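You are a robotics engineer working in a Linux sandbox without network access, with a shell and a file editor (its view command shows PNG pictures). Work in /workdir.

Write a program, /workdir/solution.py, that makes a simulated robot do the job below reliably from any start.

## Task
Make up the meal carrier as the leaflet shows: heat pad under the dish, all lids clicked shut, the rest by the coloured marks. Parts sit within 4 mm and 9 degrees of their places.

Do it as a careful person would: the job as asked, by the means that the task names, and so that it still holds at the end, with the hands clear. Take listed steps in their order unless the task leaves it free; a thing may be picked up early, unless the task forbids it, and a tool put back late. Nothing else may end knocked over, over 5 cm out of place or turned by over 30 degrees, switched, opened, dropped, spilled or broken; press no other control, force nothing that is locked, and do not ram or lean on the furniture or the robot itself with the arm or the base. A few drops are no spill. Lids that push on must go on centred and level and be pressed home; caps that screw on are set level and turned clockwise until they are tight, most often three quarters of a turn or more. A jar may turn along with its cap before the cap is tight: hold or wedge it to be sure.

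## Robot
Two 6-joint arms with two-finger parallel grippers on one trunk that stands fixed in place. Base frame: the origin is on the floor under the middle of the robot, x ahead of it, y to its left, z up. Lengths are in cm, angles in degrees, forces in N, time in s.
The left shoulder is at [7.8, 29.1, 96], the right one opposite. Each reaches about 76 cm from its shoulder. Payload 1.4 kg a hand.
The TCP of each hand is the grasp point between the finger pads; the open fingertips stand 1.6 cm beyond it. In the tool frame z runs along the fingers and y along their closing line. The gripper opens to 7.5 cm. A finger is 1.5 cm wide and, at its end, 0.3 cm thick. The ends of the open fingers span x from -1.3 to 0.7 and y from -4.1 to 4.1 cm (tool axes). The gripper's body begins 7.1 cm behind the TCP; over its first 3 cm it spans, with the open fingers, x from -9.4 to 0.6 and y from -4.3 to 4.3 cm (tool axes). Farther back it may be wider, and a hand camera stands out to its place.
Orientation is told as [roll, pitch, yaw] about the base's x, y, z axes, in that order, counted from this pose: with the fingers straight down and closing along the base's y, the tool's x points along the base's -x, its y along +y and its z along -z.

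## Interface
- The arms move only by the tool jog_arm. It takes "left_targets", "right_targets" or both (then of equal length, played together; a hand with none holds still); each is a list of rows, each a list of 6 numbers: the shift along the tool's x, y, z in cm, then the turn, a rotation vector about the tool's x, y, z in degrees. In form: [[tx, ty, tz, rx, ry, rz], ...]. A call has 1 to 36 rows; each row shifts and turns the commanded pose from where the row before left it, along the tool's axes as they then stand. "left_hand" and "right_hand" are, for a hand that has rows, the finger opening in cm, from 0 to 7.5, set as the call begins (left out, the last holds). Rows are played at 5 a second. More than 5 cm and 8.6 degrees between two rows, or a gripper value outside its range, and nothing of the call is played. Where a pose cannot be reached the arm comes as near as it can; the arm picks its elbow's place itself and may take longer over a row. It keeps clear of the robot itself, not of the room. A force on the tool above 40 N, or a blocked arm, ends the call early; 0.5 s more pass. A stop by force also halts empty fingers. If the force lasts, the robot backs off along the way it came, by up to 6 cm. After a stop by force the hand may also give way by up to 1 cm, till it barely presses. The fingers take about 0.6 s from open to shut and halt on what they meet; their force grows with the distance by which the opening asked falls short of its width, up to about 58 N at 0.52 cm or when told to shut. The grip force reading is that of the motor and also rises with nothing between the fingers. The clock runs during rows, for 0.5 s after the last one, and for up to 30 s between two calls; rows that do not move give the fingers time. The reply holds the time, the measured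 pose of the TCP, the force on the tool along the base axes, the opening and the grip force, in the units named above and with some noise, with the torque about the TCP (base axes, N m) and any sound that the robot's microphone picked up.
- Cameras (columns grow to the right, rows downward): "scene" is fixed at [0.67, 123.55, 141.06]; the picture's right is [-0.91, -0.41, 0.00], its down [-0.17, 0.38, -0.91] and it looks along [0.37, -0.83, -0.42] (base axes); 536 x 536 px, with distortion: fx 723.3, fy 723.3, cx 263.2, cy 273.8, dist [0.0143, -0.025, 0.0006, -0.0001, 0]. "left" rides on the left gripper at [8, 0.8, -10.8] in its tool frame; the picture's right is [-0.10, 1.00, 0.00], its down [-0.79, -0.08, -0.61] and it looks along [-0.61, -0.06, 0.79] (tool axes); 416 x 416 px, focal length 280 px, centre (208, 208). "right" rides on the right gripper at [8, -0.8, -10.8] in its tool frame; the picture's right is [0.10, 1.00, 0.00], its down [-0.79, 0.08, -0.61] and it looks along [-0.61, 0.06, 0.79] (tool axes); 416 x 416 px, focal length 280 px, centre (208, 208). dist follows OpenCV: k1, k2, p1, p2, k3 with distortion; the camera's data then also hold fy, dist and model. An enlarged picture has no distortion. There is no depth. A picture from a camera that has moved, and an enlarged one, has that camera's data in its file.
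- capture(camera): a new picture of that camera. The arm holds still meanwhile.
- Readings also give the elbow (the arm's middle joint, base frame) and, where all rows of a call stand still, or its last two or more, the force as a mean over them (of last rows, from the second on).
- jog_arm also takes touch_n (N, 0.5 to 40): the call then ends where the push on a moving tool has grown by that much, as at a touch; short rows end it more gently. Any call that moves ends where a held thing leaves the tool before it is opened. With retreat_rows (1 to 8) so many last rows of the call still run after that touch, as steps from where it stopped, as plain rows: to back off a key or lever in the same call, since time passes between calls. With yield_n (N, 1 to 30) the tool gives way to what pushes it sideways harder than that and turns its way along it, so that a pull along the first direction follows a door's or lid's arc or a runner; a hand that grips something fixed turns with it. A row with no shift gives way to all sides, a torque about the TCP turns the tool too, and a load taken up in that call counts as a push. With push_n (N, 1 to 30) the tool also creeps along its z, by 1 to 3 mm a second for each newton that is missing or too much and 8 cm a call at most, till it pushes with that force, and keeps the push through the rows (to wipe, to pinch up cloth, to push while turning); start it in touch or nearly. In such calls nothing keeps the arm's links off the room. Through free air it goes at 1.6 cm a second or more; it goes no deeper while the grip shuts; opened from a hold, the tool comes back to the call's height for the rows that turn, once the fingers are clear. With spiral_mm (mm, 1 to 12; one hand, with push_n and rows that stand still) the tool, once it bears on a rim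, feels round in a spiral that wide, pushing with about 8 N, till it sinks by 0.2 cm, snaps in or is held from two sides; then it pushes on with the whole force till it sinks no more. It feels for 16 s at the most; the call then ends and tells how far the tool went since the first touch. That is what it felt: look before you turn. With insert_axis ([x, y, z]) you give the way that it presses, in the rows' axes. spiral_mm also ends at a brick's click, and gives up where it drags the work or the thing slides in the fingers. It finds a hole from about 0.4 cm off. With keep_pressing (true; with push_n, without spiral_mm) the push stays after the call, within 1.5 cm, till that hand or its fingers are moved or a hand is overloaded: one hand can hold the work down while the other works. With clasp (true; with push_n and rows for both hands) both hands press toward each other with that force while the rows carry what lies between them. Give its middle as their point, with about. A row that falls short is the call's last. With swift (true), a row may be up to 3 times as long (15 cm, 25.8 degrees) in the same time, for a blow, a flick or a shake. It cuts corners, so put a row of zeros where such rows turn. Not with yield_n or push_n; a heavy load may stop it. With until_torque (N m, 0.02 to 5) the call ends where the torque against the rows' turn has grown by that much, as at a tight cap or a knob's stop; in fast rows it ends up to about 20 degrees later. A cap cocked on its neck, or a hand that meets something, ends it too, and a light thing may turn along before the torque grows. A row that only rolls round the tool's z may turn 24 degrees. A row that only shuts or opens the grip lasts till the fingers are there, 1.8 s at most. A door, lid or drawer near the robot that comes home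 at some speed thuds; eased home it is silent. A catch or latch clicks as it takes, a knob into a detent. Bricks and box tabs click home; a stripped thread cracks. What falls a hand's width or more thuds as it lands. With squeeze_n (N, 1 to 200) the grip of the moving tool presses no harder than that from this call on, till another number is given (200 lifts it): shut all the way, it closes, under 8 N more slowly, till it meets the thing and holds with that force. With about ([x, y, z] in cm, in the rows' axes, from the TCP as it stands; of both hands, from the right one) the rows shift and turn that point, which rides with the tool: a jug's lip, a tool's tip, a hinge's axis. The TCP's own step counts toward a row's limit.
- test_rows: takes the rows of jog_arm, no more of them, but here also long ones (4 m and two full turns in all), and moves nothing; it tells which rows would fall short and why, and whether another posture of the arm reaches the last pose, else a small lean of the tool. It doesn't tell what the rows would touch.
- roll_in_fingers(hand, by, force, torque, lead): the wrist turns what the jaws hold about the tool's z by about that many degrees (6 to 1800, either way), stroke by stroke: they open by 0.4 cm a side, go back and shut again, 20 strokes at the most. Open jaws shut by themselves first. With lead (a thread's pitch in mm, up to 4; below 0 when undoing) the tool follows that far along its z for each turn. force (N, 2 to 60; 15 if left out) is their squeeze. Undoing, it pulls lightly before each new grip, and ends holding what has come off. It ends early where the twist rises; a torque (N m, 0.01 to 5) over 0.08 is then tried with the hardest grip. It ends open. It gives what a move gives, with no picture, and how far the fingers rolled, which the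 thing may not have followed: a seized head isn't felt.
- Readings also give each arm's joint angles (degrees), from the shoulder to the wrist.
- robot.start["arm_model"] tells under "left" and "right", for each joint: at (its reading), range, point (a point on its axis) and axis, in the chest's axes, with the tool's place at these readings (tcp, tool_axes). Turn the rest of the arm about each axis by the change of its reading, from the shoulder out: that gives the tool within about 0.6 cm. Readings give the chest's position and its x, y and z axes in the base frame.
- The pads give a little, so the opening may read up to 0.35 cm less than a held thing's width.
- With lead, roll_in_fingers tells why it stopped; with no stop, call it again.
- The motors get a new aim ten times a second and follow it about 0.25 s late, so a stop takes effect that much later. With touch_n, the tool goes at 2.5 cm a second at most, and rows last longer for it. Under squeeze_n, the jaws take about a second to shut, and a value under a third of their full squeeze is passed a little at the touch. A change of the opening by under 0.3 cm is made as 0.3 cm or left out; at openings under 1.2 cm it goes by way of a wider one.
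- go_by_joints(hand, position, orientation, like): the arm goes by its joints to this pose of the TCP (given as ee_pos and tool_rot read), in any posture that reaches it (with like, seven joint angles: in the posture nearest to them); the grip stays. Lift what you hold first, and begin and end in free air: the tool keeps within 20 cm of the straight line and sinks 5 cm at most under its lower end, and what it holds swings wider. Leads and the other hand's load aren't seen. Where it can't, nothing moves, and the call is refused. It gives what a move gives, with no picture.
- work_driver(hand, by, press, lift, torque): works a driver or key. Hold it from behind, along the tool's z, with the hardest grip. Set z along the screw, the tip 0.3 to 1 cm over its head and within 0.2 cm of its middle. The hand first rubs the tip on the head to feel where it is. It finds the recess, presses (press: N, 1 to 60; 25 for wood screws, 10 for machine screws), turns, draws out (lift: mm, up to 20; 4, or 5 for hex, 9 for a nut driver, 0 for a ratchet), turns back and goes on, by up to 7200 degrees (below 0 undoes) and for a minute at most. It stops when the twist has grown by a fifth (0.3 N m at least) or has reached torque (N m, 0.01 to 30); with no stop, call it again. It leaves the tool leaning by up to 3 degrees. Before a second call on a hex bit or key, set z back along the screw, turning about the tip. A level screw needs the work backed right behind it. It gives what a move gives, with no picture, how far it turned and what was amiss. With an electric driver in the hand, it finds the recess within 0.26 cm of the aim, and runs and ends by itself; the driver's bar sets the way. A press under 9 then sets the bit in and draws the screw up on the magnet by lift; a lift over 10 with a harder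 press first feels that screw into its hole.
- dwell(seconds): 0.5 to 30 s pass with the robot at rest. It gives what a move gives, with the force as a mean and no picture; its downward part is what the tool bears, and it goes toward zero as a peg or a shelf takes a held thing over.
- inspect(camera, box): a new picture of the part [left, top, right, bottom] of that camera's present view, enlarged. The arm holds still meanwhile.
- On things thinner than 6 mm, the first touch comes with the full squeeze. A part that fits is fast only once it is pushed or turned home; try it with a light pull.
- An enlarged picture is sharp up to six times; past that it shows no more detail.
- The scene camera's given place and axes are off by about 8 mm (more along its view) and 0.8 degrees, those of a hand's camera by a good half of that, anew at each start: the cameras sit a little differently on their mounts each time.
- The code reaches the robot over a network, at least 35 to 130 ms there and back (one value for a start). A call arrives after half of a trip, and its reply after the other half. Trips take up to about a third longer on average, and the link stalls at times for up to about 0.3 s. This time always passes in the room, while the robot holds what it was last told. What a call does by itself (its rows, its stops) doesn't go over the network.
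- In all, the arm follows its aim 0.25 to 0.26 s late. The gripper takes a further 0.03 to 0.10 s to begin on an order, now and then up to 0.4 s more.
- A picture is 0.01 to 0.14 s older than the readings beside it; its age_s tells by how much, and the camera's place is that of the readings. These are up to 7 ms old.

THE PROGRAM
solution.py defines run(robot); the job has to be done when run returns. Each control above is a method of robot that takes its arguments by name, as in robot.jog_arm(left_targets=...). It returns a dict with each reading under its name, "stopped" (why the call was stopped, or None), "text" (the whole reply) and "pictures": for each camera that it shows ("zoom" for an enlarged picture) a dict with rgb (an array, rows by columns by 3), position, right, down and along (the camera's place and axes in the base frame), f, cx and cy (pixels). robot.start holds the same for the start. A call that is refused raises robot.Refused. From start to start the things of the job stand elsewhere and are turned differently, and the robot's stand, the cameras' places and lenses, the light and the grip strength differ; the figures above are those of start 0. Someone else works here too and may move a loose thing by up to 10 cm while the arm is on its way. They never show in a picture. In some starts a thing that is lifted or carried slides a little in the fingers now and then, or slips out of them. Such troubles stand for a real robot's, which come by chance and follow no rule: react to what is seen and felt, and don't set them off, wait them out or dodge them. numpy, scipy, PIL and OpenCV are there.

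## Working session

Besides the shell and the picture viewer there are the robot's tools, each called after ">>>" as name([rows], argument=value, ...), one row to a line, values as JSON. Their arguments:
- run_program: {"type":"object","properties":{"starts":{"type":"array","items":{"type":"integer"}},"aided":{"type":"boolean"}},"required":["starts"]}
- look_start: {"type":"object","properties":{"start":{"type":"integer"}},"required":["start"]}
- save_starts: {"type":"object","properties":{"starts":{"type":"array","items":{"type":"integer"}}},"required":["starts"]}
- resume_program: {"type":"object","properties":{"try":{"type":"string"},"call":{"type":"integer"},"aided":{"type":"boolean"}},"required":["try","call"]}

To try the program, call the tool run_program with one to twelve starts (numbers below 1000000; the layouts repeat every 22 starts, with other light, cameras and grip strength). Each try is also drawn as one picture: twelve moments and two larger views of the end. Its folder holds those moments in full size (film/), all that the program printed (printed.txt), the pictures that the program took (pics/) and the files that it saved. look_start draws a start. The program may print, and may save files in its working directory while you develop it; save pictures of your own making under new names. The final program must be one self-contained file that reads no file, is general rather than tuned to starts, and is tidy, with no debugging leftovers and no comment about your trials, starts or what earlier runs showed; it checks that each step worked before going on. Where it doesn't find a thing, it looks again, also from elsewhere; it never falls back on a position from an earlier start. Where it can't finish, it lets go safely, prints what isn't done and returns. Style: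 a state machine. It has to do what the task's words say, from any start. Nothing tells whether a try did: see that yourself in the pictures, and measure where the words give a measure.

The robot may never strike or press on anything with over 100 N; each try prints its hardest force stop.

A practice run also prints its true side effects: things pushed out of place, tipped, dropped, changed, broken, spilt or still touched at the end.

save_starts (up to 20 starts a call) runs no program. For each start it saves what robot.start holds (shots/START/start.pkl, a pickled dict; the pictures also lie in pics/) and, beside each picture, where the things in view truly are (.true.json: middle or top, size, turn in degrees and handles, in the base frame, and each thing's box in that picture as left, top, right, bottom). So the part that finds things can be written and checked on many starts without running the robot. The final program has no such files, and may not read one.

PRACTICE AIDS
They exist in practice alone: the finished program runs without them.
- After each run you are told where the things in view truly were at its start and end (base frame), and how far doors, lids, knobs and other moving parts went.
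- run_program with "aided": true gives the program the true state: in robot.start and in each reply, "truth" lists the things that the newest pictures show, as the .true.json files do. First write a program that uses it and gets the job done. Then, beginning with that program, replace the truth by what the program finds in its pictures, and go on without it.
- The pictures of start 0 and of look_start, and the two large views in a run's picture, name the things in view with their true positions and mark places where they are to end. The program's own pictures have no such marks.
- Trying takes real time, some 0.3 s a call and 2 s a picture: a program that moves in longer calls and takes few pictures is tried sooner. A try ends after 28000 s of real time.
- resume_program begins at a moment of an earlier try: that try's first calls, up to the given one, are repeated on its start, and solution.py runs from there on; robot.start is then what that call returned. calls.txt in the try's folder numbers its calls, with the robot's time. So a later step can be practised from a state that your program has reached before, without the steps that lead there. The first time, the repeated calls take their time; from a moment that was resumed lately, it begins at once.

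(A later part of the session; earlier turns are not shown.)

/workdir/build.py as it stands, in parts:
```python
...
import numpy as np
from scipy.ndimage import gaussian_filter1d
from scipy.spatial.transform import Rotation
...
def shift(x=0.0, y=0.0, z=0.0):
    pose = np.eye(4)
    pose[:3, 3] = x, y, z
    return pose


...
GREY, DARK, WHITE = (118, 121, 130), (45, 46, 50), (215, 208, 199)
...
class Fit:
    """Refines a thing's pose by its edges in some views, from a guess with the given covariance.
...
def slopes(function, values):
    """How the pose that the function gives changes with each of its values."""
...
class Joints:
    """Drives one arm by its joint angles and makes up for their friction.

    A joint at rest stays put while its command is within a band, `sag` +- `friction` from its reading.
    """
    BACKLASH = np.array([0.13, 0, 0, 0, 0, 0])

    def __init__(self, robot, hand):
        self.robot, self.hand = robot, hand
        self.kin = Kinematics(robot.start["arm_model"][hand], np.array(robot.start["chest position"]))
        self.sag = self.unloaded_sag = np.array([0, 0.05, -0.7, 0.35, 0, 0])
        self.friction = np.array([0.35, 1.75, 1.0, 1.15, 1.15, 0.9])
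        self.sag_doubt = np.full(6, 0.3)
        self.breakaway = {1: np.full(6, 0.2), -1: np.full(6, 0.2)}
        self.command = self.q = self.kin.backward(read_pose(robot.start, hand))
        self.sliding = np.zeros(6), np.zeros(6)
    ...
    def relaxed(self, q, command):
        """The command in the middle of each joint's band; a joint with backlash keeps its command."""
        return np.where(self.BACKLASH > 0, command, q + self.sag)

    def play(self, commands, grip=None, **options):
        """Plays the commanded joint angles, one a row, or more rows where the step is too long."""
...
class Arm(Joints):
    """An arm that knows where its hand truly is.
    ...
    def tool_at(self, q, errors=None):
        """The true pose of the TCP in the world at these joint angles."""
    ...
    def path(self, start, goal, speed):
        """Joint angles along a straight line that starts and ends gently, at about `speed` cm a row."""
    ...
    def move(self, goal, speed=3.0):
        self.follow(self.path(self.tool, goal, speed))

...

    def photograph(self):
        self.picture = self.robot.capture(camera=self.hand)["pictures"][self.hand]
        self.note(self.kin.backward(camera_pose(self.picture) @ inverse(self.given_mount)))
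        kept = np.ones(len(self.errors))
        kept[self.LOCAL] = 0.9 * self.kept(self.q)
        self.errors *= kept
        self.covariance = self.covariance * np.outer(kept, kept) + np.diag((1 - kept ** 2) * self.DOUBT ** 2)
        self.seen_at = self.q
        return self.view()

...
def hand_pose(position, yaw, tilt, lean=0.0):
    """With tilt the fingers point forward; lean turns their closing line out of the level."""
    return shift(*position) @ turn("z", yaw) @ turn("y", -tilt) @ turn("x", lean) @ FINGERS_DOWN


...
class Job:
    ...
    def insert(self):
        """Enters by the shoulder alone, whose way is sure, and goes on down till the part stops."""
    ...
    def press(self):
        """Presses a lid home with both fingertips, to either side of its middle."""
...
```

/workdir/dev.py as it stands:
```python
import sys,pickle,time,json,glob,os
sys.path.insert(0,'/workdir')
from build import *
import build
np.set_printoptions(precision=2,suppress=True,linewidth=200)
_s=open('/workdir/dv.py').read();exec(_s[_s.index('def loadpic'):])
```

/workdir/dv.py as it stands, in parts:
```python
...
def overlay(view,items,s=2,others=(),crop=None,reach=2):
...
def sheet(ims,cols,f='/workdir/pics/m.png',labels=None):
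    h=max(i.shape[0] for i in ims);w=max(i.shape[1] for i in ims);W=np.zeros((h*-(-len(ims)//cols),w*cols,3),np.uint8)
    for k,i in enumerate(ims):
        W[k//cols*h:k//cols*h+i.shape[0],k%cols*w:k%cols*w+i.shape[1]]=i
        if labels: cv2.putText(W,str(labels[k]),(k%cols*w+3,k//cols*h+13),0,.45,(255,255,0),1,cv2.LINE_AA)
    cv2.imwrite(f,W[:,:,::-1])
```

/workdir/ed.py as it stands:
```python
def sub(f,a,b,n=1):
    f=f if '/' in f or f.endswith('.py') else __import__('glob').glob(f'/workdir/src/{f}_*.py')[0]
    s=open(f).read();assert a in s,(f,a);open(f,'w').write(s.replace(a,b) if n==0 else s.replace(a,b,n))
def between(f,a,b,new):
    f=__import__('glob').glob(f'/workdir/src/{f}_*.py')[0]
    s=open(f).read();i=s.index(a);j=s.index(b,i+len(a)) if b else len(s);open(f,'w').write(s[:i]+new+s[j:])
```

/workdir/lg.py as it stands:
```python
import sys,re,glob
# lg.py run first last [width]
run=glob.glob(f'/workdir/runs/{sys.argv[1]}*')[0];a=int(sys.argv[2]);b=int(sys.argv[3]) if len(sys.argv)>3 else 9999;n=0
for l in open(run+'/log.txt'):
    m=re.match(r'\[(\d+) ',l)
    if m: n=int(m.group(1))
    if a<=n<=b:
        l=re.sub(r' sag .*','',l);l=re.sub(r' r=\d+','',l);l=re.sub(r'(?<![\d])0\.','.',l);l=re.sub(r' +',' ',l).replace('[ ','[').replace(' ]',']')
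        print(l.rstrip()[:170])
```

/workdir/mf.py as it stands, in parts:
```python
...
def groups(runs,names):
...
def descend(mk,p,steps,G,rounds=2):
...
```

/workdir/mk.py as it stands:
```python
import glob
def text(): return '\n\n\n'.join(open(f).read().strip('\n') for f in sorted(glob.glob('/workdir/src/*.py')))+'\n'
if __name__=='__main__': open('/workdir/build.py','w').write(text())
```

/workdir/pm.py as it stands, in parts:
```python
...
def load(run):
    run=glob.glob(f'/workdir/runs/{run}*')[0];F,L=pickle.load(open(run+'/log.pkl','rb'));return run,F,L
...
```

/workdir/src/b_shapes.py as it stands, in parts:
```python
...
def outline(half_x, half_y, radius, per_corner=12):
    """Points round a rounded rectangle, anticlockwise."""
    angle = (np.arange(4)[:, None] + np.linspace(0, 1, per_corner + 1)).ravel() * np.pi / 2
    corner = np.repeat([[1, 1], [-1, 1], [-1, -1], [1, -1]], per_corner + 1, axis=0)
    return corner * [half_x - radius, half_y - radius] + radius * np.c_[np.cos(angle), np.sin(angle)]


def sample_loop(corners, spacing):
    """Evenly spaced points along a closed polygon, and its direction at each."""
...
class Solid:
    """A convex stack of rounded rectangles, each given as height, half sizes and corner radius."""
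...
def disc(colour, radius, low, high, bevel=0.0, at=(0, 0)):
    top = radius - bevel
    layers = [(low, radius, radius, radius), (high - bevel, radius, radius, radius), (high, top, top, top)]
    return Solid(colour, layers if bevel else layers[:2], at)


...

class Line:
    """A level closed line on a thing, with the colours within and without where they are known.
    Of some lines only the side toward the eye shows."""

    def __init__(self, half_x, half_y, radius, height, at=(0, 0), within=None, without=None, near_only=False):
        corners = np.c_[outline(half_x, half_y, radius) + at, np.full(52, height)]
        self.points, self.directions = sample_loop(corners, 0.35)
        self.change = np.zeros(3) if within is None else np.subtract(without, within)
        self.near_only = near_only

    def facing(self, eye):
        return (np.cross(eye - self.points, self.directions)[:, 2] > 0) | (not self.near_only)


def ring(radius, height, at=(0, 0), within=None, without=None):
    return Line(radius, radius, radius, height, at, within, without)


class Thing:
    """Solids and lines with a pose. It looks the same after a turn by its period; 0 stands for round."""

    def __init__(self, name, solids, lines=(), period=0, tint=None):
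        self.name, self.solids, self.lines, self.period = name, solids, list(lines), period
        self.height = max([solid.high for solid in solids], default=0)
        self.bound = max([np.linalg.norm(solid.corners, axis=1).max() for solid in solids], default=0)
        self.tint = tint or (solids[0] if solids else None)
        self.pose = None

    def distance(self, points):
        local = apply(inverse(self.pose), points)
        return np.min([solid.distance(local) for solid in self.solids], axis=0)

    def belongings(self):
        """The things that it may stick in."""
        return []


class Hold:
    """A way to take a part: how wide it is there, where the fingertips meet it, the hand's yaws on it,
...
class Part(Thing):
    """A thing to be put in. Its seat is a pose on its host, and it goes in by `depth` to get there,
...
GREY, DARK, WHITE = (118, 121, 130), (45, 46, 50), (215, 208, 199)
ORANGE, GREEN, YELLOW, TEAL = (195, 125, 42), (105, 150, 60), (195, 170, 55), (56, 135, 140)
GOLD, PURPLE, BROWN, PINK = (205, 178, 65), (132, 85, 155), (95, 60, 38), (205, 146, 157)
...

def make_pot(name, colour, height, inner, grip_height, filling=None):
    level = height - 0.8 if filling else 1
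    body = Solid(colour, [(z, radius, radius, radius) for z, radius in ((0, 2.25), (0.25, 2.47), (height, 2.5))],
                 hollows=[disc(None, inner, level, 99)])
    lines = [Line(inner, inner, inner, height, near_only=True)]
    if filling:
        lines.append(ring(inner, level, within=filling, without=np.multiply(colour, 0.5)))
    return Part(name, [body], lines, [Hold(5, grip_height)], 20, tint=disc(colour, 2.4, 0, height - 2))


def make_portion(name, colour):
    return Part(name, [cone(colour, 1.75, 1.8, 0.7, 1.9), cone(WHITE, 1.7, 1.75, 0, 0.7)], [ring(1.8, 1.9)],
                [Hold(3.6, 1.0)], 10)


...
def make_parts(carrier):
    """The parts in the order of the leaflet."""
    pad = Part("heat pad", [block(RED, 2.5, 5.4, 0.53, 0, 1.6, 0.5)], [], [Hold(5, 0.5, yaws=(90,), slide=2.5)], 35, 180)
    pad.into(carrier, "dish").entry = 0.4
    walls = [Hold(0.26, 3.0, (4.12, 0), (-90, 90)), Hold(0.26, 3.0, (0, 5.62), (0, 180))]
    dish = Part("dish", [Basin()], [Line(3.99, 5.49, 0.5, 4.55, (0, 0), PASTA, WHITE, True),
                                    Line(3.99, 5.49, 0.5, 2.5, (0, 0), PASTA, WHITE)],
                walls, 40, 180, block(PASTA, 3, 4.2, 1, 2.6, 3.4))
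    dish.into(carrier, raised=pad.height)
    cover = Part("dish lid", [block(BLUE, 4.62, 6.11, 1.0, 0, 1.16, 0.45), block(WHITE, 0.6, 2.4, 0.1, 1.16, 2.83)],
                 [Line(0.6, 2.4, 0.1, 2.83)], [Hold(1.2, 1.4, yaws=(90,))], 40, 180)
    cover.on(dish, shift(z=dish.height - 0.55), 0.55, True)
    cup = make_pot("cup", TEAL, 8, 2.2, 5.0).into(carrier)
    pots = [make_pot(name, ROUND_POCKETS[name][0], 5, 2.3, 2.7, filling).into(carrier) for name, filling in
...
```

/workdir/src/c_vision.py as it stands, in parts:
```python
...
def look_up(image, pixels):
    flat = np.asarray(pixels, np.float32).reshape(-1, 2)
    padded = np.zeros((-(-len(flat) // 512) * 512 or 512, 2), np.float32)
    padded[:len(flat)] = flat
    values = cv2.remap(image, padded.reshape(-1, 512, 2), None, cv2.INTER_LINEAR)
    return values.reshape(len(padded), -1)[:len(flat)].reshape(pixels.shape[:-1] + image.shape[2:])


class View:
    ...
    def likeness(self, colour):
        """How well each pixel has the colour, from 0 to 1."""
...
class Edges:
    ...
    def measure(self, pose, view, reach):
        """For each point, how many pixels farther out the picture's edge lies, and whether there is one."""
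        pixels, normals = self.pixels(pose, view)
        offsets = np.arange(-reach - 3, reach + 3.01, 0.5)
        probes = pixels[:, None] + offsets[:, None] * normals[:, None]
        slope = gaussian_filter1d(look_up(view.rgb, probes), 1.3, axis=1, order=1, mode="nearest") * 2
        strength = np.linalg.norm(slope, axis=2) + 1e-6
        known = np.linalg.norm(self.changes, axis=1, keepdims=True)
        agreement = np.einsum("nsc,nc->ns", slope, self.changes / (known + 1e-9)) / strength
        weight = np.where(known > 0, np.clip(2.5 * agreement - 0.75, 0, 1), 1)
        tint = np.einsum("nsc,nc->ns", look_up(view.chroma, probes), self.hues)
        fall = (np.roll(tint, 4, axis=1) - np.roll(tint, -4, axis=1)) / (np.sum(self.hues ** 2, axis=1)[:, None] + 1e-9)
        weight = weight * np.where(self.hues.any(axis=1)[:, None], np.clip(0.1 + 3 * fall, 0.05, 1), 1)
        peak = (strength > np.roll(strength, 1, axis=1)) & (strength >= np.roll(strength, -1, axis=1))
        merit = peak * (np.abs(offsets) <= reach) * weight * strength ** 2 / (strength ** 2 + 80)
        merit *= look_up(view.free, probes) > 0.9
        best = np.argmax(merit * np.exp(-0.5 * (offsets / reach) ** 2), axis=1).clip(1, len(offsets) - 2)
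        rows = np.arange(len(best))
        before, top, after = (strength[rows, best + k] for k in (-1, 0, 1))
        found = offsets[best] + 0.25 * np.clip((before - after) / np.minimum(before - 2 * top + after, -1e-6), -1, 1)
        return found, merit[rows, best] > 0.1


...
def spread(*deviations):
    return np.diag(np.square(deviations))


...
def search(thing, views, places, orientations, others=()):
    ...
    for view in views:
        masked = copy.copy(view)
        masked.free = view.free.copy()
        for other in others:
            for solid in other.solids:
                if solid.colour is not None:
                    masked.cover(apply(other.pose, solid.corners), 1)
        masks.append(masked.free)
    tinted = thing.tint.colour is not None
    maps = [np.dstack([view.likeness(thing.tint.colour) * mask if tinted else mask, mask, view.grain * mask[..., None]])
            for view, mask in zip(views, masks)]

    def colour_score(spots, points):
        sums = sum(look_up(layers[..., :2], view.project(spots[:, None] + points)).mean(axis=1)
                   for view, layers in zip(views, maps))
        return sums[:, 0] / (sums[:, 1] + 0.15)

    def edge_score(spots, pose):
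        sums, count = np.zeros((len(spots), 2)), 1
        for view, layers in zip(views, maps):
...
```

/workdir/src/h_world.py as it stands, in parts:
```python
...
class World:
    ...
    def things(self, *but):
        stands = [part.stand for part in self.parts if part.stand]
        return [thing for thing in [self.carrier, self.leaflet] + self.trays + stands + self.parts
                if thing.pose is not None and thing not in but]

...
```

```bash
cd /workdir; cat > e.py <<'E'
from ed import *
between('b','class Line:','class Thing:','''class Line:
    """A level closed line on a thing, with the colours within and without where they are known.
    Of some lines only the side toward the eye (1) or the one away from it (-1) shows."""

    def __init__(self, half_x, half_y, radius, height, at=(0, 0), within=None, without=None, side=0):
        corners = np.c_[outline(half_x, half_y, radius) + at, np.full(52, height)]
        self.points, self.directions = sample_loop(corners, 0.35)
        self.change = np.zeros(3) if within is None else np.subtract(without, within)
        self.side = side

    def facing(self, eye):
        return self.side * np.cross(eye - self.points, self.directions)[:, 2] >= 0


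def ring(radius, height, at=(0, 0), within=None, without=None, side=0):
    return Line(radius, radius, radius, height, at, within, without, side)


''')
sub('b','''        self.tint = tint or (solids[0] if solids else None)
''','''        self.tint = tint or (solids[0] if solids else None)
        self.colours = [self.tint.colour] if self.tint and self.tint.colour else []
''')
sub('b','PASTA, WHITE, True)','PASTA, WHITE, 1)')
between('b','def make_pot(','def make_portion','''def make_pot(name, colour, height, inner, grip_height, filling=None):
    level = height - 0.8 if filling else 1
    body = Solid(colour, [(z, radius, radius, radius) for z, radius in ((0, 2.25), (0.25, 2.47), (height, 2.5))],
                 hollows=[disc(None, inner, level, 99)])
    pot = Part(name, [body], [ring(inner, height, side=1)], [Hold(5, grip_height)], 20, tint=disc(colour, 2.4, 0, height))
    if filling:
        pot.lines.append(ring(inner, level, within=filling, without=np.multiply(colour, 0.5), side=-1))
        pot.colours.append(filling)
    return pot


''')
sub('b','(195, 125, 42), (105, 150, 60), (195, 170, 55)','(200, 112, 42), (58, 135, 72), (195, 162, 42)')
sub('c','''    tinted = thing.tint.colour is not None
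    maps = [np.dstack([view.likeness(thing.tint.colour) * mask if tinted else mask, mask, view.grain * mask[..., None]])
            for view, mask in zip(views, masks)]
''','''    tinted = bool(thing.colours)
    tints = [np.max([view.likeness(colour) for colour in thing.colours], axis=0) if tinted else 1 for view in views]
    maps = [np.dstack([tint * mask, mask, view.grain * mask[..., None]]) for view, tint, mask in zip(views, tints, masks)]
''')
E
python3 e.py; python3 mk.py; python3 f1.py; cat > f4.py <<'E'
from mf import *
T=pm.things();G=groups(['020_start1','020_start2','020_start3'],['custard pot','pea pot','soup pot']);G=[g for g in G if len(g['views'])==2]
for g,p in zip(G,pickle.load(open('f1.pkl','rb'))): g['pose']=p
def mk(n,r0,z1,r1,r2,h,inner,lev):
    t=T[n];colour=t.solids[0].colour
    body=Solid(colour,[(z,r,r,r) for z,r in((0,r0),(z1,r1),(h,r2))],hollows=[disc(None,inner,h-lev,99)])
    return Thing(n,[body],[ring(inner,h,side=1),ring(inner,h-lev,within=t.colours[1],without=np.multiply(colour,.5),side=-1)])
descend(mk,dict(r0=2.25,z1=.25,r1=2.47,r2=2.5,h=5,inner=2.3,lev=.8),dict(r1=.04,r2=.04,lev=.1,r0=.06,z1=.06,inner=.04,h=.06),G)
E
python3 f4.py
```

```text
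020_start1 201 custard pot (96, 152) 88 132 [ 7.89 -2.75  1.81] 4.3 0.6
020_start1 209 custard pot (170, 243) 112 161 [ 8.74 -2.82 -2.27] 1.2 0.7
020_start1 222 pea pot (110, 171) 91 140 [-4.11 -8.7   1.75] 1.7 0.5
020_start1 231 pea pot (239, 318) 168 231 [-3.8  -8.1  -0.05] 0.6 0.8
020_start1 243 pea pot (88, 171) 74 124 [8.55 5.23 1.6 ] 0.9 0.6
020_start1 258 pea pot (78, 171) 76 131 [8.19 5.52 1.81] 0.9 0.6
020_start1 272 pea pot (84, 148) 78 126 [8.26 5.4  1.77] 2.3 0.6
020_start1 282 pea pot (175, 263) 106 168 [ 8.73  5.29 -2.28] 0.8 0.6
020_start1 295 soup pot (80, 141) 75 121 [ 8.33 13.64  1.63] 1.7 0.6
020_start1 306 soup pot (83, 151) 88 127 [ 9.14 13.48  1.51] 0.6 0.6
020_start1 314 soup pot (70, 134) 71 112 [ 9.03 13.4   1.22] 3.8 0.6
020_start1 323 soup pot (198, 267) 104 172 [ 8.89 13.61 -2.22] 0.7 0.7
020_start2 173 custard pot (57, 146) 103 152 [ 8.28 -2.67  0.8 ] 4.9 0.5
020_start3 185 custard pot (123, 183) 87 133 [ 8.36 -3.27  1.09] 0.5 0.6
020_start3 196 custard pot (184, 262) 107 164 [ 8.89 -2.75 -2.28] 0.8 0.7
020_start3 206 pea pot (111, 196) 110 154 [-4.31 -8.36  1.18] 2.4 0.5
020_start3 214 pea pot (248, 338) 179 238 [-3.85 -8.19 -0.05] 0.3 0.8
020_start3 226 pea pot (102, 159) 81 129 [8.52 5.3  1.91] 1.5 0.6
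020_start3 241 pea pot (193, 260) 109 164 [ 8.78  5.3  -2.25] 0.8 0.6
020_start3 253 soup pot (125, 195) 116 154 [-4.19 -8.34  0.96] 2.2 0.6
020_start3 261 soup pot (250, 338) 183 239 [-3.77 -8.21 -0.05] 0.5 0.8
020_start3 272 soup pot (111, 156) 89 134 [ 8.48 13.66  1.43] 0.5 0.6
020_start3 282 soup pot (197, 275) 107 177 [ 8.96 13.45 -2.22] 1.0 0.8
start 0.553
0.573 {'r0': 2.25, 'z1': 0.19, 'r1': 2.47, 'r2': 2.34, 'h': 5, 'inner': 2.26, 'lev': 0.8}
0.582 {'r0': 2.19, 'z1': 0.19, 'r1': 2.45, 'r2': 2.34, 'h': 5, 'inner': 2.26, 'lev': 0.8}
```

```bash
cd /workdir; python3 lg.py 020_start3 160 245 | grep -v carrier | cut -c1-130; cat > f5.py <<'E'
from mf import *
T=pm.things();G=groups(['020_start1','020_start2','020_start3'],['custard pot','pea pot','soup pot']);G=[g for g in G if len(g['views'])==2]
P=pickle.load(open('f1.pkl','rb'));ims=[];lab=[]
for i in (3,16,20):
    g=G[i]
    for v in g['views']: ims.append(overlay(v,[(T[g['name']],P[i])],4,g['others'],500));lab.append(f"{g['run']} {g['call']}")
sheet(ims,3,labels=lab)
E
python3 f5.py; python3 -c "
import json,glob
for t in json.load(open(glob.glob('/workdir/shots/0/pics/*scene.true.json')[0])): print(t)" | cut -c1-200 | head -40
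```

```text
[168 t=318] insert cup
 creep from [-.03 -.07 .8] to [.03 -.05 -.02] z -1.02 F [6. 3. 1.]
 creep from [.03 -.05 1.6] to [.05 .06 .1] z -2.52 F [-2. -1. -1.]
 creep from [.05 .06 .38] to [.24 .12 .28] z -2.62 F [7. 4. 2.]
[172 t=328] release cup
 rise 4.60 -> [.12 .02 3.94] F [7. 5. 1.] w 5.92
[174 t=332] check cup
 fit@175 cup 228/292 d [.08 .13 -.03 .13 .07 -.28] at [8.88 -12.37 -2.63] lean .2
 fit@175 cup 234/292 d [-.16 . -.01 .02 -.08 -.22] at [8.88 -12.37 -2.63] lean .2
== custard pot try 1 right cost .80 tilt 40 twist 0 depth 2.2
[176 t=332] approach custard pot
 fit@178 custard pot 89/169 d [.19 .11 -. .06 .07 -.5] at [-2.3 -24.69 -3.31] lean .1
[178 t=337] grasp custard pot
 settle 0 calls [.06 .05 -.03] -> [.07 .06 -.03 -.08 .26 -.04]
[181 t=343] lift custard pot
 fit@183 custard pot 92/113 d [.24 .04 -. -.21 .44 .16] at [-2.33 -24.75 -1.34] lean .6
[183 t=345] carry custard pot
[184 t=352] aim custard pot
 fit@185 custard pot 123/183 d [-.17 -.12 .05 .78 .44 -.51] at [8.35 -3.24 1.11] lean 1.1
 settle 4 calls [.45 .34 -1.11] -> [. -.03 -.3 -.02 -.11 -1.99]
[190 t=359] insert custard pot
 creep from [-.05 .04 .8] to [-.02 .06 -.04] z -1.04 F [-1. -1. -2.]
 creep from [-.02 .06 1.46] to [.22 .21 .28] z -2.22 F [2. . -.]
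[193 t=366] release custard pot
 rise 3.90 -> [.04 .02 3.96] F [-6. -5. -2.] w 5.94
[195 t=369] check custard pot
 fit@196 custard pot 186/263 d [.03 .13 -.02 -.11 .06 -.09] at [8.83 -2.77 -2.22] lean .1
 fit@196 custard pot 184/262 d [-.27 -.1 -.03 -.61 .78 .1] at [8.75 -2.8 -2.25] lean 1.1
== pea pot try 1 right cost .14 tilt 20 twist 0 depth .0
[197 t=369] approach pea pot
 fit@199 pea pot 145/169 d [.07 -.09 -.02 .01 .03 .01] at [-2.35 -41.41 -3.32] lean .0
[199 t=377] grasp pea pot
 settle 0 calls [-.1 .05 -.19] -> [-.03 .04 -.19 -.11 .36 -.14]
[202 t=384] lift pea pot
 fit@204 pea pot 80/109 d [.21 -.03 -.12 -.23 .18 1.24] at [-2.29 -41.4 -1.51] lean .4
[204 t=386] carry pea pot
[205 t=393] aim pea pot
 fit@206 pea pot 111/196 d [-.15 -.11 .21 .27 -.44 .52] at [-4.26 -8.4 1.28] lean .4
 settle 1 calls [.46 .2 -1.28] -> [-.02 -.06 -.42 -.08 -.06 -.05]
[208 t=396] insert pea pot
[211 t=401] release pea pot
 rise 3.90 -> [.06 .05 3.79] F [8. 5. 1.] w 5.92
[213 t=405] check pea pot
 fit@214 pea pot 248/338 d [-.04 .07 -.02 .25 .11 -1.11] at [-3.84 -8.13 -.02] lean .3
 fit@214 pea pot 248/338 d [-.07 -.01 -.04 .52 -.23 -1.21] at [-3.85 -8.13 -.02] lean .4
== pea pot try 2 left cost .57 tilt 30 twist 0 depth 2.2
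[216 t=411] approach pea pot
 fit@218 pea pot 125/169 d [-.01 . .01 -.05 -.07 -1.18] at [-3.85 -8.13 -.] lean .2
[218 t=417] grasp pea pot
 settle 1 calls [-.17 .19 -.32] -> [-. .03 -.16 -.18 .04 -.3]
[222 t=425] lift pea pot
 fit@224 pea pot 86/110 d [.14 -.15 -.18 -.16 .17 .38] at [-4.22 -7.92 .8] lean 1.7
[224 t=427] carry pea pot
[225 t=432] aim pea pot
 fit@226 pea pot 102/159 d [-.11 -.02 .04 .19 -.14 -.5] at [8.63 5.2 1.87] lean .4
 settle 7 calls [.17 .1 -1.87] -> [.03 .01 -.35 .18 .07 .45]
[234 t=445] insert pea pot
 creep from [-.07 .04 .8] to [.21 -.14 .24] z -.82 F [1. -2. -1.]
 creep from [.21 -.14 .8] to [.11 -.02 .22] z -1.40 F [2. -1. -.]
 creep from [.11 -.02 1.1] to [.07 -. .3] z -2.20 F [-2. . -1.]
[238 t=453] release pea pot
 rise 3.90 -> [-.06 .05 3.48] F [5. -2. -1.] w 5.92
[240 t=457] check pea pot
 fit@241 pea pot 199/262 d [. .06 -.02 -.17 -.14 .39] at [8.8 5.36 -2.22] lean .2
 fit@241 pea pot 193/260 d [-.06 .07 -.03 -.16 -.48 .76] at [8.8 5.37 -2.23] lean .1
== soup pot try 1 right cost .12 tilt 20 twist 0 depth .0
[243 t=464] approach soup pot
 fit@245 soup pot 145/169 d [.03 .02 . .03 -.12 1.71] at [-2.38 -32.99 -3.23] lean .2
[245 t=468] grasp soup pot
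 settle 1 calls [-.08 -.01 -.32] -> [-.03 -.02 -.19 -.02 .29 -.15]
time_s
things
```

View /workdir/pics/m.png

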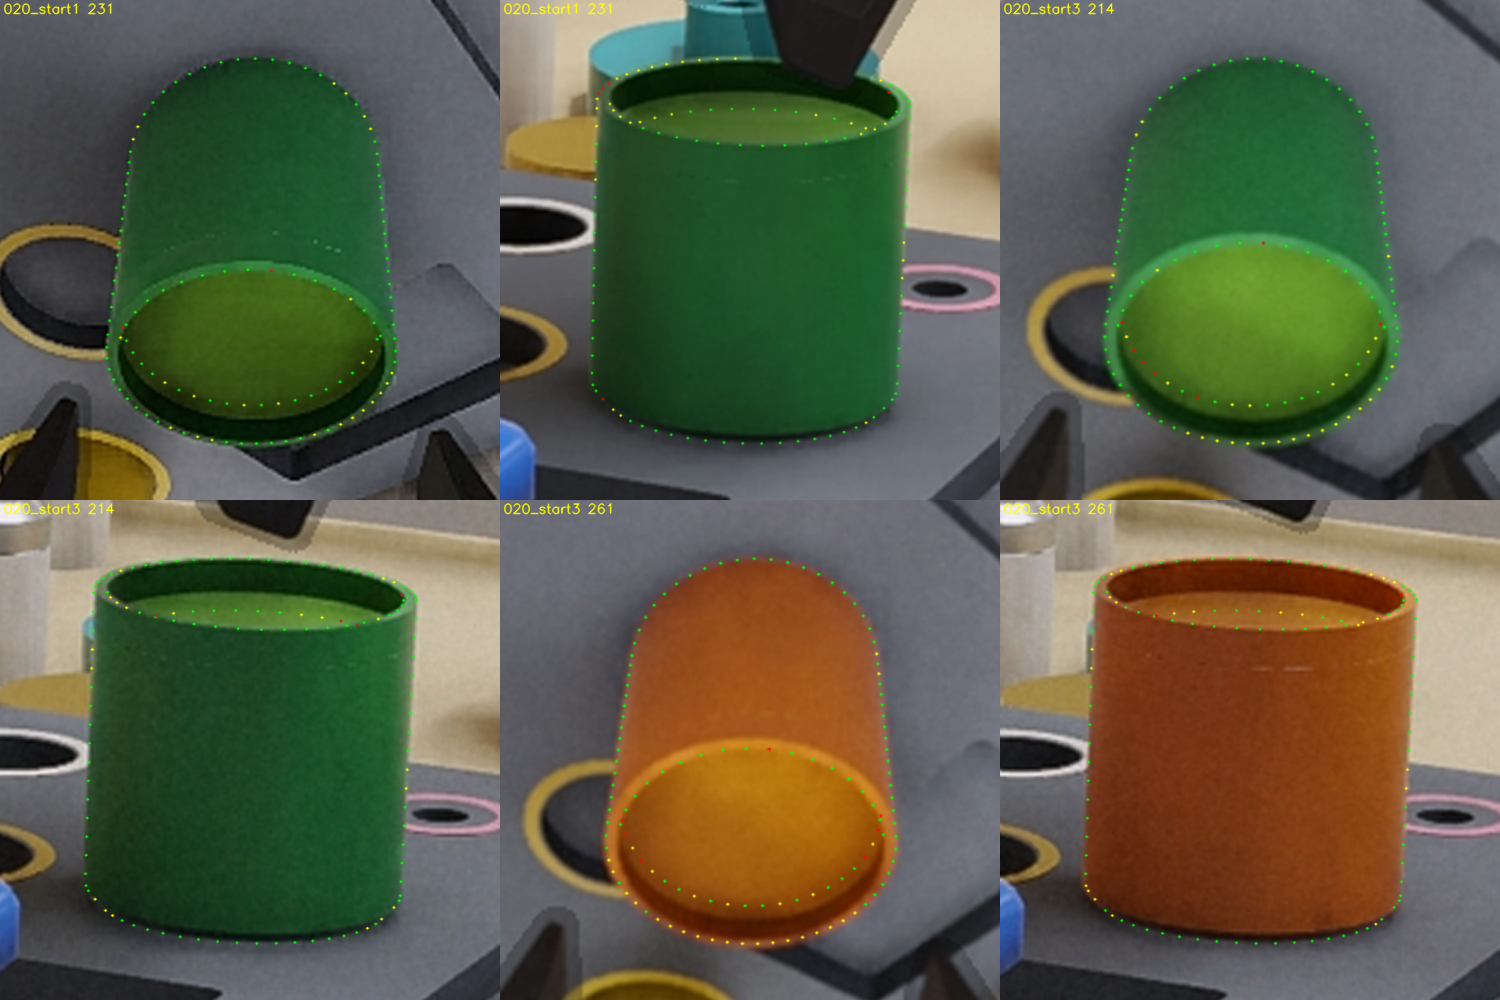

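```bash
cd /workdir; cat > f6.py <<'E'
from mf import *
T=pm.things();G=groups(['020_start1','020_start2','020_start3'],['custard pot','pea pot','soup pot']);G=[g for g in G if len(g['views'])==2]
rng=np.random.default_rng(0)
for g in G[::3]:
  for v in g['views']:
    px=rng.uniform(20,390,(600,2));a=rng.uniform(0,6.28,600);n=np.c_[np.cos(a),np.sin(a)]
    off=np.arange(-5,5.01,.5);pr=px[:,None]+off[:,None]*n[:,None]
    s=np.linalg.norm(gaussian_filter1d(look_up(v.rgb,pr),1.3,axis=1,order=1,mode='nearest')*2,axis=2)[:,6:-6].max(1)
    print(g['run'],g['call'],v.rgb.shape,np.percentile(s,[10,30,50,70,90]))
E
python3 f6.py
```

```text
020_start1 201 (416, 416, 3) [ 1.04  1.7   2.95 10.64 32.25]
020_start1 201 (536, 536, 3) [ 0.99  1.5   2.84 13.02 40.3 ]
020_start1 231 (416, 416, 3) [ 1.79  2.53  3.66  8.72 49.9 ]
020_start1 231 (536, 536, 3) [ 0.92  1.35  1.99  5.18 34.87]
020_start1 272 (416, 416, 3) [ 1.01  1.6   3.01  9.63 26.25]
020_start1 272 (536, 536, 3) [ 0.99  1.64  2.97 11.72 39.14]
020_start1 306 (416, 416, 3) [ 0.99  1.54  2.74  8.53 27.9 ]
020_start1 306 (536, 536, 3) [ 0.97  1.7   3.06 12.9  37.62]
020_start2 173 (416, 416, 3) [ 0.91  1.44  2.48 10.02 28.58]
020_start2 173 (536, 536, 3) [ 0.85  1.34  2.77 11.13 39.54]
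020_start3 206 (416, 416, 3) [ 1.58  2.49  3.53  8.05 30.96]
020_start3 206 (536, 536, 3) [ 2.09  2.87  3.83  5.87 33.59]
020_start3 241 (416, 416, 3) [ 0.9   1.53  3.52 16.87 57.09]
020_start3 241 (536, 536, 3) [ 2.17  3.28  4.34 11.78 40.76]
020_start3 272 (416, 416, 3) [ 0.89  1.36  2.11  6.47 33.16]
020_start3 272 (536, 536, 3) [ 2.09  3.16  4.72 11.82 36.33]
```

```bash
cd /workdir; cat > f7.py <<'E'
from mf import *
import collections
T=pm.things();G=groups(['020_start1','020_start2','020_start3'],[n for n in T if n not in('tray','leaflet','holder')])
G=[g for i,g in enumerate(G) if g['name']!='carrier' or i%8==0]
R=collections.defaultdict(list);rng=np.random.default_rng(0)
for g in G:
    th=T[g['name']];p=np.eye(4) if g['name']=='carrier' else g['pose'];cov=spread(.1,.1,.1,1,1,1)
    a=rng.uniform(0,6.28);q=shift(.8*np.cos(a),.8*np.sin(a),rng.choice([-.6,.6]))@p
    R[g['name']].append([Fit(th,x,cov,g['views'],g['others'],(3,2,2)).quality for x in(p,q)])
for k in sorted(R): r=np.array(R[k]);print(k,len(r),np.percentile(r[:,0],[10,50]),np.percentile(r[:,1],[50,90]))
E
cat > e.py <<'E'
from ed import *
sub('b','height - 0.8 if filling','height - 0.5 if filling')
E
python3 e.py; python3 mk.py; python3 f7.py; cat > e.py <<'E'
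from ed import *
sub('c','''        merit = peak * (np.abs(offsets) <= reach) * weight * strength ** 2 / (strength ** 2 + 80)
''','''        contrast = strength - minimum_filter1d(strength, 13, axis=1)
        merit = peak * (np.abs(offsets) <= reach) * weight * contrast ** 2 / (contrast ** 2 + 80)
''')
sub('a','import gaussian_filter1d','import gaussian_filter1d, minimum_filter1d')
E
python3 e.py; python3 mk.py; python3 f7.py
```

```text
carrier 16 [0.31 0.89] [0.13 0.36]
cup 14 [0.74 0.83] [0.15 0.34]
cup lid 8 [0.7  0.76] [0.22 0.32]
custard pot 11 [0.53 0.69] [0.15 0.22]
dish 15 [0.81 0.84] [0.33 0.44]
dish lid 16 [0.7  0.77] [0.22 0.42]
heat pad 12 [0.95 0.97] [0.1  0.35]
pea pot 18 [0.48 0.74] [0.14 0.47]
soup pot 14 [0.6  0.71] [0.1  0.19]
carrier 16 [0.38 0.89] [0.11 0.35]
cup 14 [0.74 0.82] [0.14 0.33]
cup lid 8 [0.7  0.75] [0.2  0.33]
custard pot 11 [0.55 0.68] [0.14 0.19]
dish 15 [0.81 0.84] [0.32 0.4 ]
dish lid 16 [0.69 0.76] [0.21 0.4 ]
heat pad 12 [0.95 0.97] [0.07 0.38]
pea pot 18 [0.45 0.73] [0.12 0.47]
soup pot 14 [0.61 0.7 ] [0.1  0.33]
```

```bash
cd /workdir; cat > e.py <<'E'
from ed import *
sub('c','''        contrast = strength - minimum_filter1d(strength, 13, axis=1)
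        merit = peak * (np.abs(offsets) <= reach) * weight * contrast ** 2 / (contrast ** 2 + 80)
''','''        merit = peak * (np.abs(offsets) <= reach) * weight * strength ** 2 / (strength ** 2 + 80)
''')
sub('a','import gaussian_filter1d, minimum_filter1d','import gaussian_filter1d')
E
python3 e.py; python3 mk.py; python3 f1.py >/dev/null; sed -i 's/lev=.8),dict/lev=.5),dict/' f4.py; python3 f4.py
```

```text
start 0.595
0.617 {'r0': 2.25, 'z1': 0.25, 'r1': 2.47, 'r2': 2.34, 'h': 5, 'inner': 2.3, 'lev': 0.5}
0.626 {'r0': 2.22, 'z1': 0.22, 'r1': 2.47, 'r2': 2.34, 'h': 5, 'inner': 2.32, 'lev': 0.5}
```

```bash
cd /workdir; cat > f8.py <<'E'
import pm,sys
for r in sys.argv[1:]:
    run,F,L=pm.load(r);out=[]
    for i,(n,k,kw,rep) in enumerate(L):
        if 'squeeze_n' in kw and 'squeeze_n' not in L[i+1][2]:
            h='left' if 'left_targets' in kw else 'right';out.append((kw['squeeze_n'],rep[h+'_grip_width'],rep[h+'_finger_force']))
    print(r,out)
E
python3 f8.py 020_start1 020_start2 020_start3; python3 -c "
import json,glob
for t in json.load(open(glob.glob('/workdir/shots/0/pics/*scene.true.json')[0]))['things']: print(t['name'],t.get('size'))" | cut -c1-200 | head -40
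```

```text
020_start1 [(35, 4.93, 30.4), (40, 0.26, 52.1), (40, 1.34, 34.4), (20, 4.86, 20.1), (20, 4.7, 16.7), (20, 4.7, 18.2), (20, 4.74, 17.4), (20, 4.74, 17.9), (30, 5.5, 30.6)]
020_start2 [(35, 5.0, 30.0), (40, 0.27, 50.1), (40, 1.34, 38.0), (20, 4.91, 19.2), (20, 4.73, 17.0)]
020_start3 [(35, 4.93, 31.4), (40, 0.29, 33.2), (40, 1.33, 34.7), (20, 4.93, 16.5), (20, 4.73, 16.1), (20, 4.7, 15.9), (20, 4.73, 16.1), (20, 4.76, 16.3), (20, 4.7, 15.7), (30, 5.65, 25.9)]
meal carrier [36.0, 26.0, 3.6]
heat pad [10.8, 5.0, 1.6]
dinner dish [11.5, 8.5, 4.6]
finger roll [5.0, 8.5, 4.0]
easy grip fork [15.6, 2.4, 2.0]
easy grip spoon [15.6, 2.6, 2.0]
soup pot [5.0, 5.0, 5.0]
pea pot [5.0, 5.0, 5.0]
custard pot [5.0, 5.0, 5.0]
feeding cup [5.0, 5.0, 8.0]
drinking straw [0.8, 0.8, 13.5]
butter portion [3.6, 3.6, 1.9]
jam portion [3.6, 3.6, 1.9]
little salt pot [2.2, 2.2, 4.5]
little pepper pot [2.2, 2.2, 4.5]
diet peg [1.8, 1.8, 3.4]
```

```bash
cd /workdir; cat > e.py <<'E'
from ed import *
sub('b','((0, 2.25), (0.25, 2.47), (height, 2.5))','((0, 2.23), (0.23, 2.47), (height, 2.46))')
sub('b','[Hold(5, grip_height)], 20','[Hold(5, grip_height)], 14')
E
python3 e.py; python3 mk.py; cat > solution.py <<'E'
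import sys;sys.path.insert(0,'/workdir')
from build import *
np.set_printoptions(precision=2,suppress=True,linewidth=200)
def run(robot):
    for hand in('left','right'):
        a=Arm(robot,hand);a.move(hand_pose((48,a.side*22,100),-a.side*15,20))
        last={}
        take=a.take
        def tk(r): take(r);last['r']=r
        a.take=tk
        def tau(c):
            a.play([c]*5);r=last['r'];J=slopes(a.kin.forward,a.motors);J[:3]*=.01*180/np.pi
            return J.T@np.r_[a.force,r[hand+'_torque']],a.motors
        c0=a.relaxed(a.q,a.command);K=[]
        for j in range(6):
            d=np.eye(6)[j]*a.friction[j]*.6
            (t1,q1),(t2,q2)=tau(c0+d),tau(c0-d)
            k=(t1-t2)/(2*d[j]-(q1-q2)[j]);K.append(k[j]);print(hand,j,k,(q1-q2)[j])
        print(hand,K)
        a.move(hand_pose((26,a.side*29,105),0,20))
    print([k for k in last['r']])
E
```

```text
(no output)
```

>>> run_program(starts=[1,2])

```text
start 1: the program ran to its end; ended at 54 s after 28 calls; force stops 0; side effects: none; picture: runs/021_start1/film.png
truly, at the start (base frame, cm): meal carrier middle [48.2, 16.0, 77.8], turned -91.0 degrees; heat pad middle [60.3, 43.7, 77.2], turned -91.0 degrees; dinner dish middle [39.6, 44.1, 78.7], turned -91.0 degrees; finger roll middle [58.7, 56.1, 78.4], turned -91.0 degrees; easy grip fork middle [43.3, 58.8, 77.4], turned -1.0 degrees; easy grip spoon middle [43.2, 53.6, 77.4], turned -1.0 degrees; soup pot middle [45.4, -17.0, 78.9], turned -91.0 degrees; pea pot middle [45.3, -25.3, 78.9], turned -91.0 degrees; custard pot middle [45.5, -8.7, 78.9], turned -91.0 degrees; feeding cup middle [53.6, -25.4, 80.4], turned -91.0 degrees; drinking straw middle [61.0, -26.2, 83.1], turned -91.0 degrees; butter portion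 middle [53.0, -8.1, 77.3], turned -91.0 degrees; jam portion middle [59.8, -8.2, 77.3], turned -91.0 degrees; little salt pot middle [56.9, -12.3, 78.6], turned -91.0 degrees; little pepper pot middle [61.0, -15.4, 78.6], turned -91.0 degrees; diet peg middle [61.1, -20.7, 78.3], turned -91.0 degrees
truly, at the end (base frame, cm): meal carrier middle [48.2, 16.0, 77.8], turned -91.0 degrees; heat pad middle [60.3, 43.7, 77.2], turned -91.0 degrees; dinner dish middle [39.6, 44.1, 78.7], turned -91.0 degrees; finger roll middle [58.7, 56.1, 78.4], turned -91.0 degrees; easy grip fork middle [43.3, 58.8, 77.4], turned -1.0 degrees; easy grip spoon middle [43.2, 53.6, 77.4], turned -1.0 degrees; soup pot middle [45.4, -17.0, 78.9], turned -91.0 degrees; pea pot middle [45.3, -25.3, 78.9], turned -91.0 degrees; custard pot middle [45.5, -8.7, 78.9], turned -91.0 degrees; feeding cup middle [53.6, -25.4, 80.4], turned -91.0 degrees; drinking straw middle [61.0, -26.2, 83.1], turned -91.0 degrees; butter portion middle [53.0, -8.1, 77.3], turned -91.0 degrees; jam portion middle [59.8, -8.2, 77.3], turned -91.0 degrees; little salt pot middle [56.9, -12.3, 78.6], turned -91.0 degrees; little pepper pot middle [61.0, -15.4, 78.6], turned -91.0 degrees; diet peg middle [61.1, -20.7, 78.3], turned -91.0 degrees
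left 0 [-1.05 -0.19 -0.33 -0.16 -0.32 -0.11] 0.09032767062211633
left 1 [-0.02  0.42  1.52  1.37 -0.02 -0.04] 0.04662102033928406
left 2 [ 0.19 -2.2  -3.81 -2.67  0.09  0.07] -0.02775365908135541
left 3 [-0.06 -0.7  -1.33 -1.02 -0.    0.01] 0.0806094705059337
left 4 [-0.03  0.38  0.78  0.57 -0.1  -0.02] 0.17128251028976327
left 5 [ 0.14 -0.53 -1.02 -0.74  0.02 -0.07] 0.022635828468217767
left [np.float64(-1.0544662499543487), np.float64(0.42246487666752586), np.float64(-3.8066473848716362), np.float64(-1.0186303778558998), np.float64(-0.10349097702147675), np.float64(-0.0674054826675573)]
right 0 [-0.67 -0.2  -0.33 -0.16 -0.27 -0.15] 0.05106481902367399
right 1 [ 0.01  0.28  1.04  0.94 -0.01 -0.02] 0.05998689112715283
right 2 [-0.04 -1.06 -1.64 -1.09 -0.01 -0.06] 0.0719611315086297
right 3 [ 0.03 -0.51 -1.17 -0.96  0.02 -0.02] 0.05281254241991462
right 4 [-0.03  1.12  2.02  1.43 -0.1   0.04] 0.1980108129164473
right 5 [-0.29 -0.27 -0.45 -0.3  -0.12 -0.06] 0.011546487468165445
right [np.float64(-0.6725160510880293), np.float64(0.2790304383646484), np.float64(-1.6378606084497003), np.float64(-0.9609402446288641), np.float64(-0.09707498834315662), np.float64(-0.06417653573778317)]
['stopped', 'text', 'time_s', 'left_ee_pos', 'left_tool_rot', 'left_ft_force', 'left_torque', 'left_grip_width', 'left_finger_force', 'left_joint angles', 'left_elbow', 'right_ee_pos', 'right_tool_rot', 'right_ft_force', 'right_torque', 'right_grip_width', 'right_finger_force', 'right_joint angles', 'right_elbow', "right joints allow a turn about the tool's z of", 'chest position', 'chest axes', 'pictures']

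start 2: the program ran to its end; ended at 54 s after 28 calls; force stops 0; side effects: none; picture: runs/021_start2/film.png
truly, at the start (base frame, cm): meal carrier middle [48.2, 8.9, 77.8], turned -91.0 degrees; heat pad middle [60.3, 36.6, 77.2], turned -91.0 degrees; dinner dish middle [39.6, 37.1, 78.7], turned -91.0 degrees; finger roll middle [58.7, 49.0, 78.4], turned -91.0 degrees; easy grip fork middle [43.2, 51.7, 77.4], turned -1.0 degrees; easy grip spoon middle [43.2, 46.5, 77.4], turned -1.0 degrees; soup pot middle [45.4, -24.1, 78.9], turned -91.0 degrees; pea pot middle [45.3, -32.4, 78.9], turned -91.0 degrees; custard pot middle [45.5, -15.8, 78.9], turned -91.0 degrees; feeding cup middle [53.6, -32.5, 80.4], turned -91.0 degrees; drinking straw middle [61.0, -33.2, 83.1], turned -91.0 degrees; butter portion middle [53.0, -15.2, 77.3], turned -91.0 degrees; jam portion middle [59.8, -15.2, 77.3], turned -91.0 degrees; little salt pot middle [56.9, -19.4, 78.6], turned -91.0 degrees; little pepper pot middle [61.0, -22.4, 78.6], turned -91.0 degrees; diet peg middle [61.1, -27.7, 78.3], turned -91.0 degrees
truly, at the end (base frame, cm): meal carrier middle [48.2, 8.9, 77.8], turned -91.0 degrees; heat pad middle [60.3, 36.6, 77.2], turned -91.0 degrees; dinner dish middle [39.6, 37.1, 78.7], turned -91.0 degrees; finger roll middle [58.7, 49.0, 78.4], turned -91.0 degrees; easy grip fork middle [43.2, 51.7, 77.4], turned -1.0 degrees; easy grip spoon middle [43.2, 46.5, 77.4], turned -1.0 degrees; soup pot middle [45.4, -24.1, 78.9], turned -91.0 degrees; pea pot middle [45.3, -32.4, 78.9], turned -91.0 degrees; custard pot middle [45.5, -15.8, 78.9], turned -91.0 degrees; feeding cup middle [53.6, -32.5, 80.4], turned -91.0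 degrees; drinking straw middle [61.0, -33.2, 83.1], turned -91.0 degrees; butter portion middle [53.0, -15.2, 77.3], turned -91.0 degrees; jam portion middle [59.8, -15.2, 77.3], turned -91.0 degrees; little salt pot middle [56.9, -19.4, 78.6], turned -91.0 degrees; little pepper pot middle [61.0, -22.4, 78.6], turned -91.0 degrees; diet peg middle [61.1, -27.7, 78.3], turned -91.0 degrees
left 0 [-0.57  1.58  2.24  1.24 -0.13 -0.04] 0.01827582306821718
left 1 [-0.04 -0.44 -0.    0.32 -0.02 -0.03] 0.08786572644013191
left 2 [ 0.08 -0.62 -0.89 -0.56  0.02  0.02] -0.008264584909682071
left 3 [0.05 0.16 0.26 0.11 0.01 0.05] 0.06331235842299066
left 4 [-0.01  0.31  0.67  0.53 -0.08 -0.02] 0.19643683308908888
left 5 [-0.13  0.14  0.34  0.3  -0.01 -0.12] 0.07353399594598331
left [np.float64(-0.5700414987867631), np.float64(-0.4389033153035432), np.float64(-0.8926334217516169), np.float64(0.10815607091753072), np.float64(-0.08212609814595048), np.float64(-0.12400029631125836)]
right 0 [-0.7  -0.36 -0.06  0.15 -0.25 -0.22] 0.08346689729684265
right 1 [ 0.11 -0.54 -0.25  0.11  0.02  0.04] 0.060605710518011335
right 2 [ 0.09 -0.45 -0.55 -0.31  0.03  0.08] 0.09246188870160665
right 3 [ 0.03 -0.47 -0.99 -0.81  0.03  0.01] -0.03748859126028492
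right 4 [0.18 0.72 1.16 0.74 0.02 0.01] 0.1642796342555557
right 5 [-0.17 -0.27 -0.4  -0.25 -0.08 -0.09] 0.026244224311831044
right [np.float64(-0.6951516442830372), np.float64(-0.5446553441927476), np.float64(-0.5506579097224898), np.float64(-0.813949403140245), np.float64(0.02475320380311035), np.float64(-0.09371963255161511)]
['stopped', 'text', 'time_s', 'left_ee_pos', 'left_tool_rot', 'left_ft_force', 'left_torque', 'left_grip_width', 'left_finger_force', 'left_joint angles', 'left_elbow', 'right_ee_pos', 'right_tool_rot', 'right_ft_force', 'right_torque', 'right_grip_width', 'right_finger_force', 'right_joint angles', 'right_elbow', "right joints allow a turn about the tool's z of", 'chest position', 'chest axes', 'pictures']
```

```bash
cd /workdir; python3 lg.py 020_start1 325 | grep -v carrier | cut -c1-140;  python3 lg.py 020_start3 284 | grep '^\[' ; cat > e.py <<'E'
from ed import *
sub('f','''    def photograph(self):''','''    def press(self, carried, force):
        """Pushes straight down at a carried frame for a moment: each joint's command leads by its share of the load."""
        levers = np.degrees(slopes(lambda q: self.tool_at(q) @ carried, self.q)[2]) / 100
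        rest = self.relaxed(self.q, self.command)
        shares = np.r_[0.1:1:10j, 1, 1, 1, 0.7, 0.4, 0.2, 0, 0]
        self.play(rest - np.outer(shares, force * levers / self.STIFFNESS))

    def photograph(self):''')
sub('e','''    BACKLASH = np.array([0.13, 0, 0, 0, 0, 0])
''','''    BACKLASH = np.array([0.13, 0, 0, 0, 0, 0])
    STIFFNESS = np.array([1.4, 1.4, 1.4, 0.17, 0.17, 0.17])  # N m a degree
''')
E
python3 e.py; python3 mk.py
```

```text
[325 t=612] approach cup lid
 fit@327 cup lid 129/159 d [.07 .06 -.13 -.07 .14 -1.7] at [5.94 -32.93 -3.38] lean .2
[327 t=617] grasp cup lid
 settle 1 calls [-.25 .21 -.22] -> [-.07 -.01 -.21 -.44 .39 -.43]
[331 t=624] lift cup lid
 fit@333 cup lid 106/135 d [.1 .01 .02 -.3 .38 -.33] at [6.44 -32.83 -1.39] lean .3
[333 t=626] carry cup lid
[334 t=632] aim cup lid
 fit@335 cup lid 160/225 d [.16 .12 -.08 .04 -.22 -.57] at [9.03 -12.64 6.43] lean .4
 fit@335 cup 150/184 d [.01 -.01 -.02 .14 .09 .15] at [8.91 -12.51 -2.62] lean .2
 settle 2 calls [-.11 .12 -1.05] -> [.05 . -.34 .39 -.62 1.51]
[338 t=636] insert cup lid
 creep from [-.15 -.05 .54] to [.16 .13 .28] z 4.76 F [-5. -3. -1.]
[341 t=641] release cup lid
 rise 3.73 -> [.45 .35 4.4] F [-1. -2. -.] w 6.72
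[343 t=645] check cup lid
 fit@344 cup lid 269/363 d [-.05 .04 -.01 -.01 -.19 .23] at [8.87 -12.49 4.77] lean .2
 fit@344 cup lid 274/364 d [-.21 -.1 .02 .31 -.76 1.81] at [8.87 -12.5 4.77] lean .2
[345 t=645] press cup lid
 settle 3 calls [-.52 -.38 -4.03] -> [.05 .07 -.22 .25 -.15 .18]
Traceback (most recent call last):
 File "/workdir/harness.py", line 85, in go
 try: state=state()
 ~~~~~^^
 File "/workdir/build.py", line 1647, in press
 arm.stay(20, push_n=force, insert_axis=(-arm.tool[2, :3]).tolist())
 ~~~~~~~~^^^^^^^^^^^^^^^^^^^^^^^^^^^^^^^^^^^^^^^^^^^^^^^^^^^^^^^^^^^
 File "/workdir/build.py", line 826, in stay
 self.play([self.command] * rows, **options)
 ~~~~~~~~~^^^^^^^^^^^^^^^^^^^^^^^^^^^^^^^^^^
 File "/workdir/build.py", line 817, in play
 reply = self.robot.jog_arm(**{self.hand + "_targets": [row for row, _ in batch]}, **options)
 File "/workdir/harness.py", line 11, in g
 s.n+=1;rep=f(**kw);s.t=rep.get('time_s',s.t)
 ~^^^^^^
Refused: 35 is not a number from 1 to 30
END 352 662.7 739 tries 11111211000000000000 not done 13
[284 t=544] approach cup lid
[286 t=549] grasp cup lid
[291 t=558] lift cup lid
[293 t=560] carry cup lid
[294 t=565] aim cup lid
[298 t=568] insert cup lid
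[302 t=576] release cup lid
[304 t=580] check cup lid
[306 t=580] press cup lid
```

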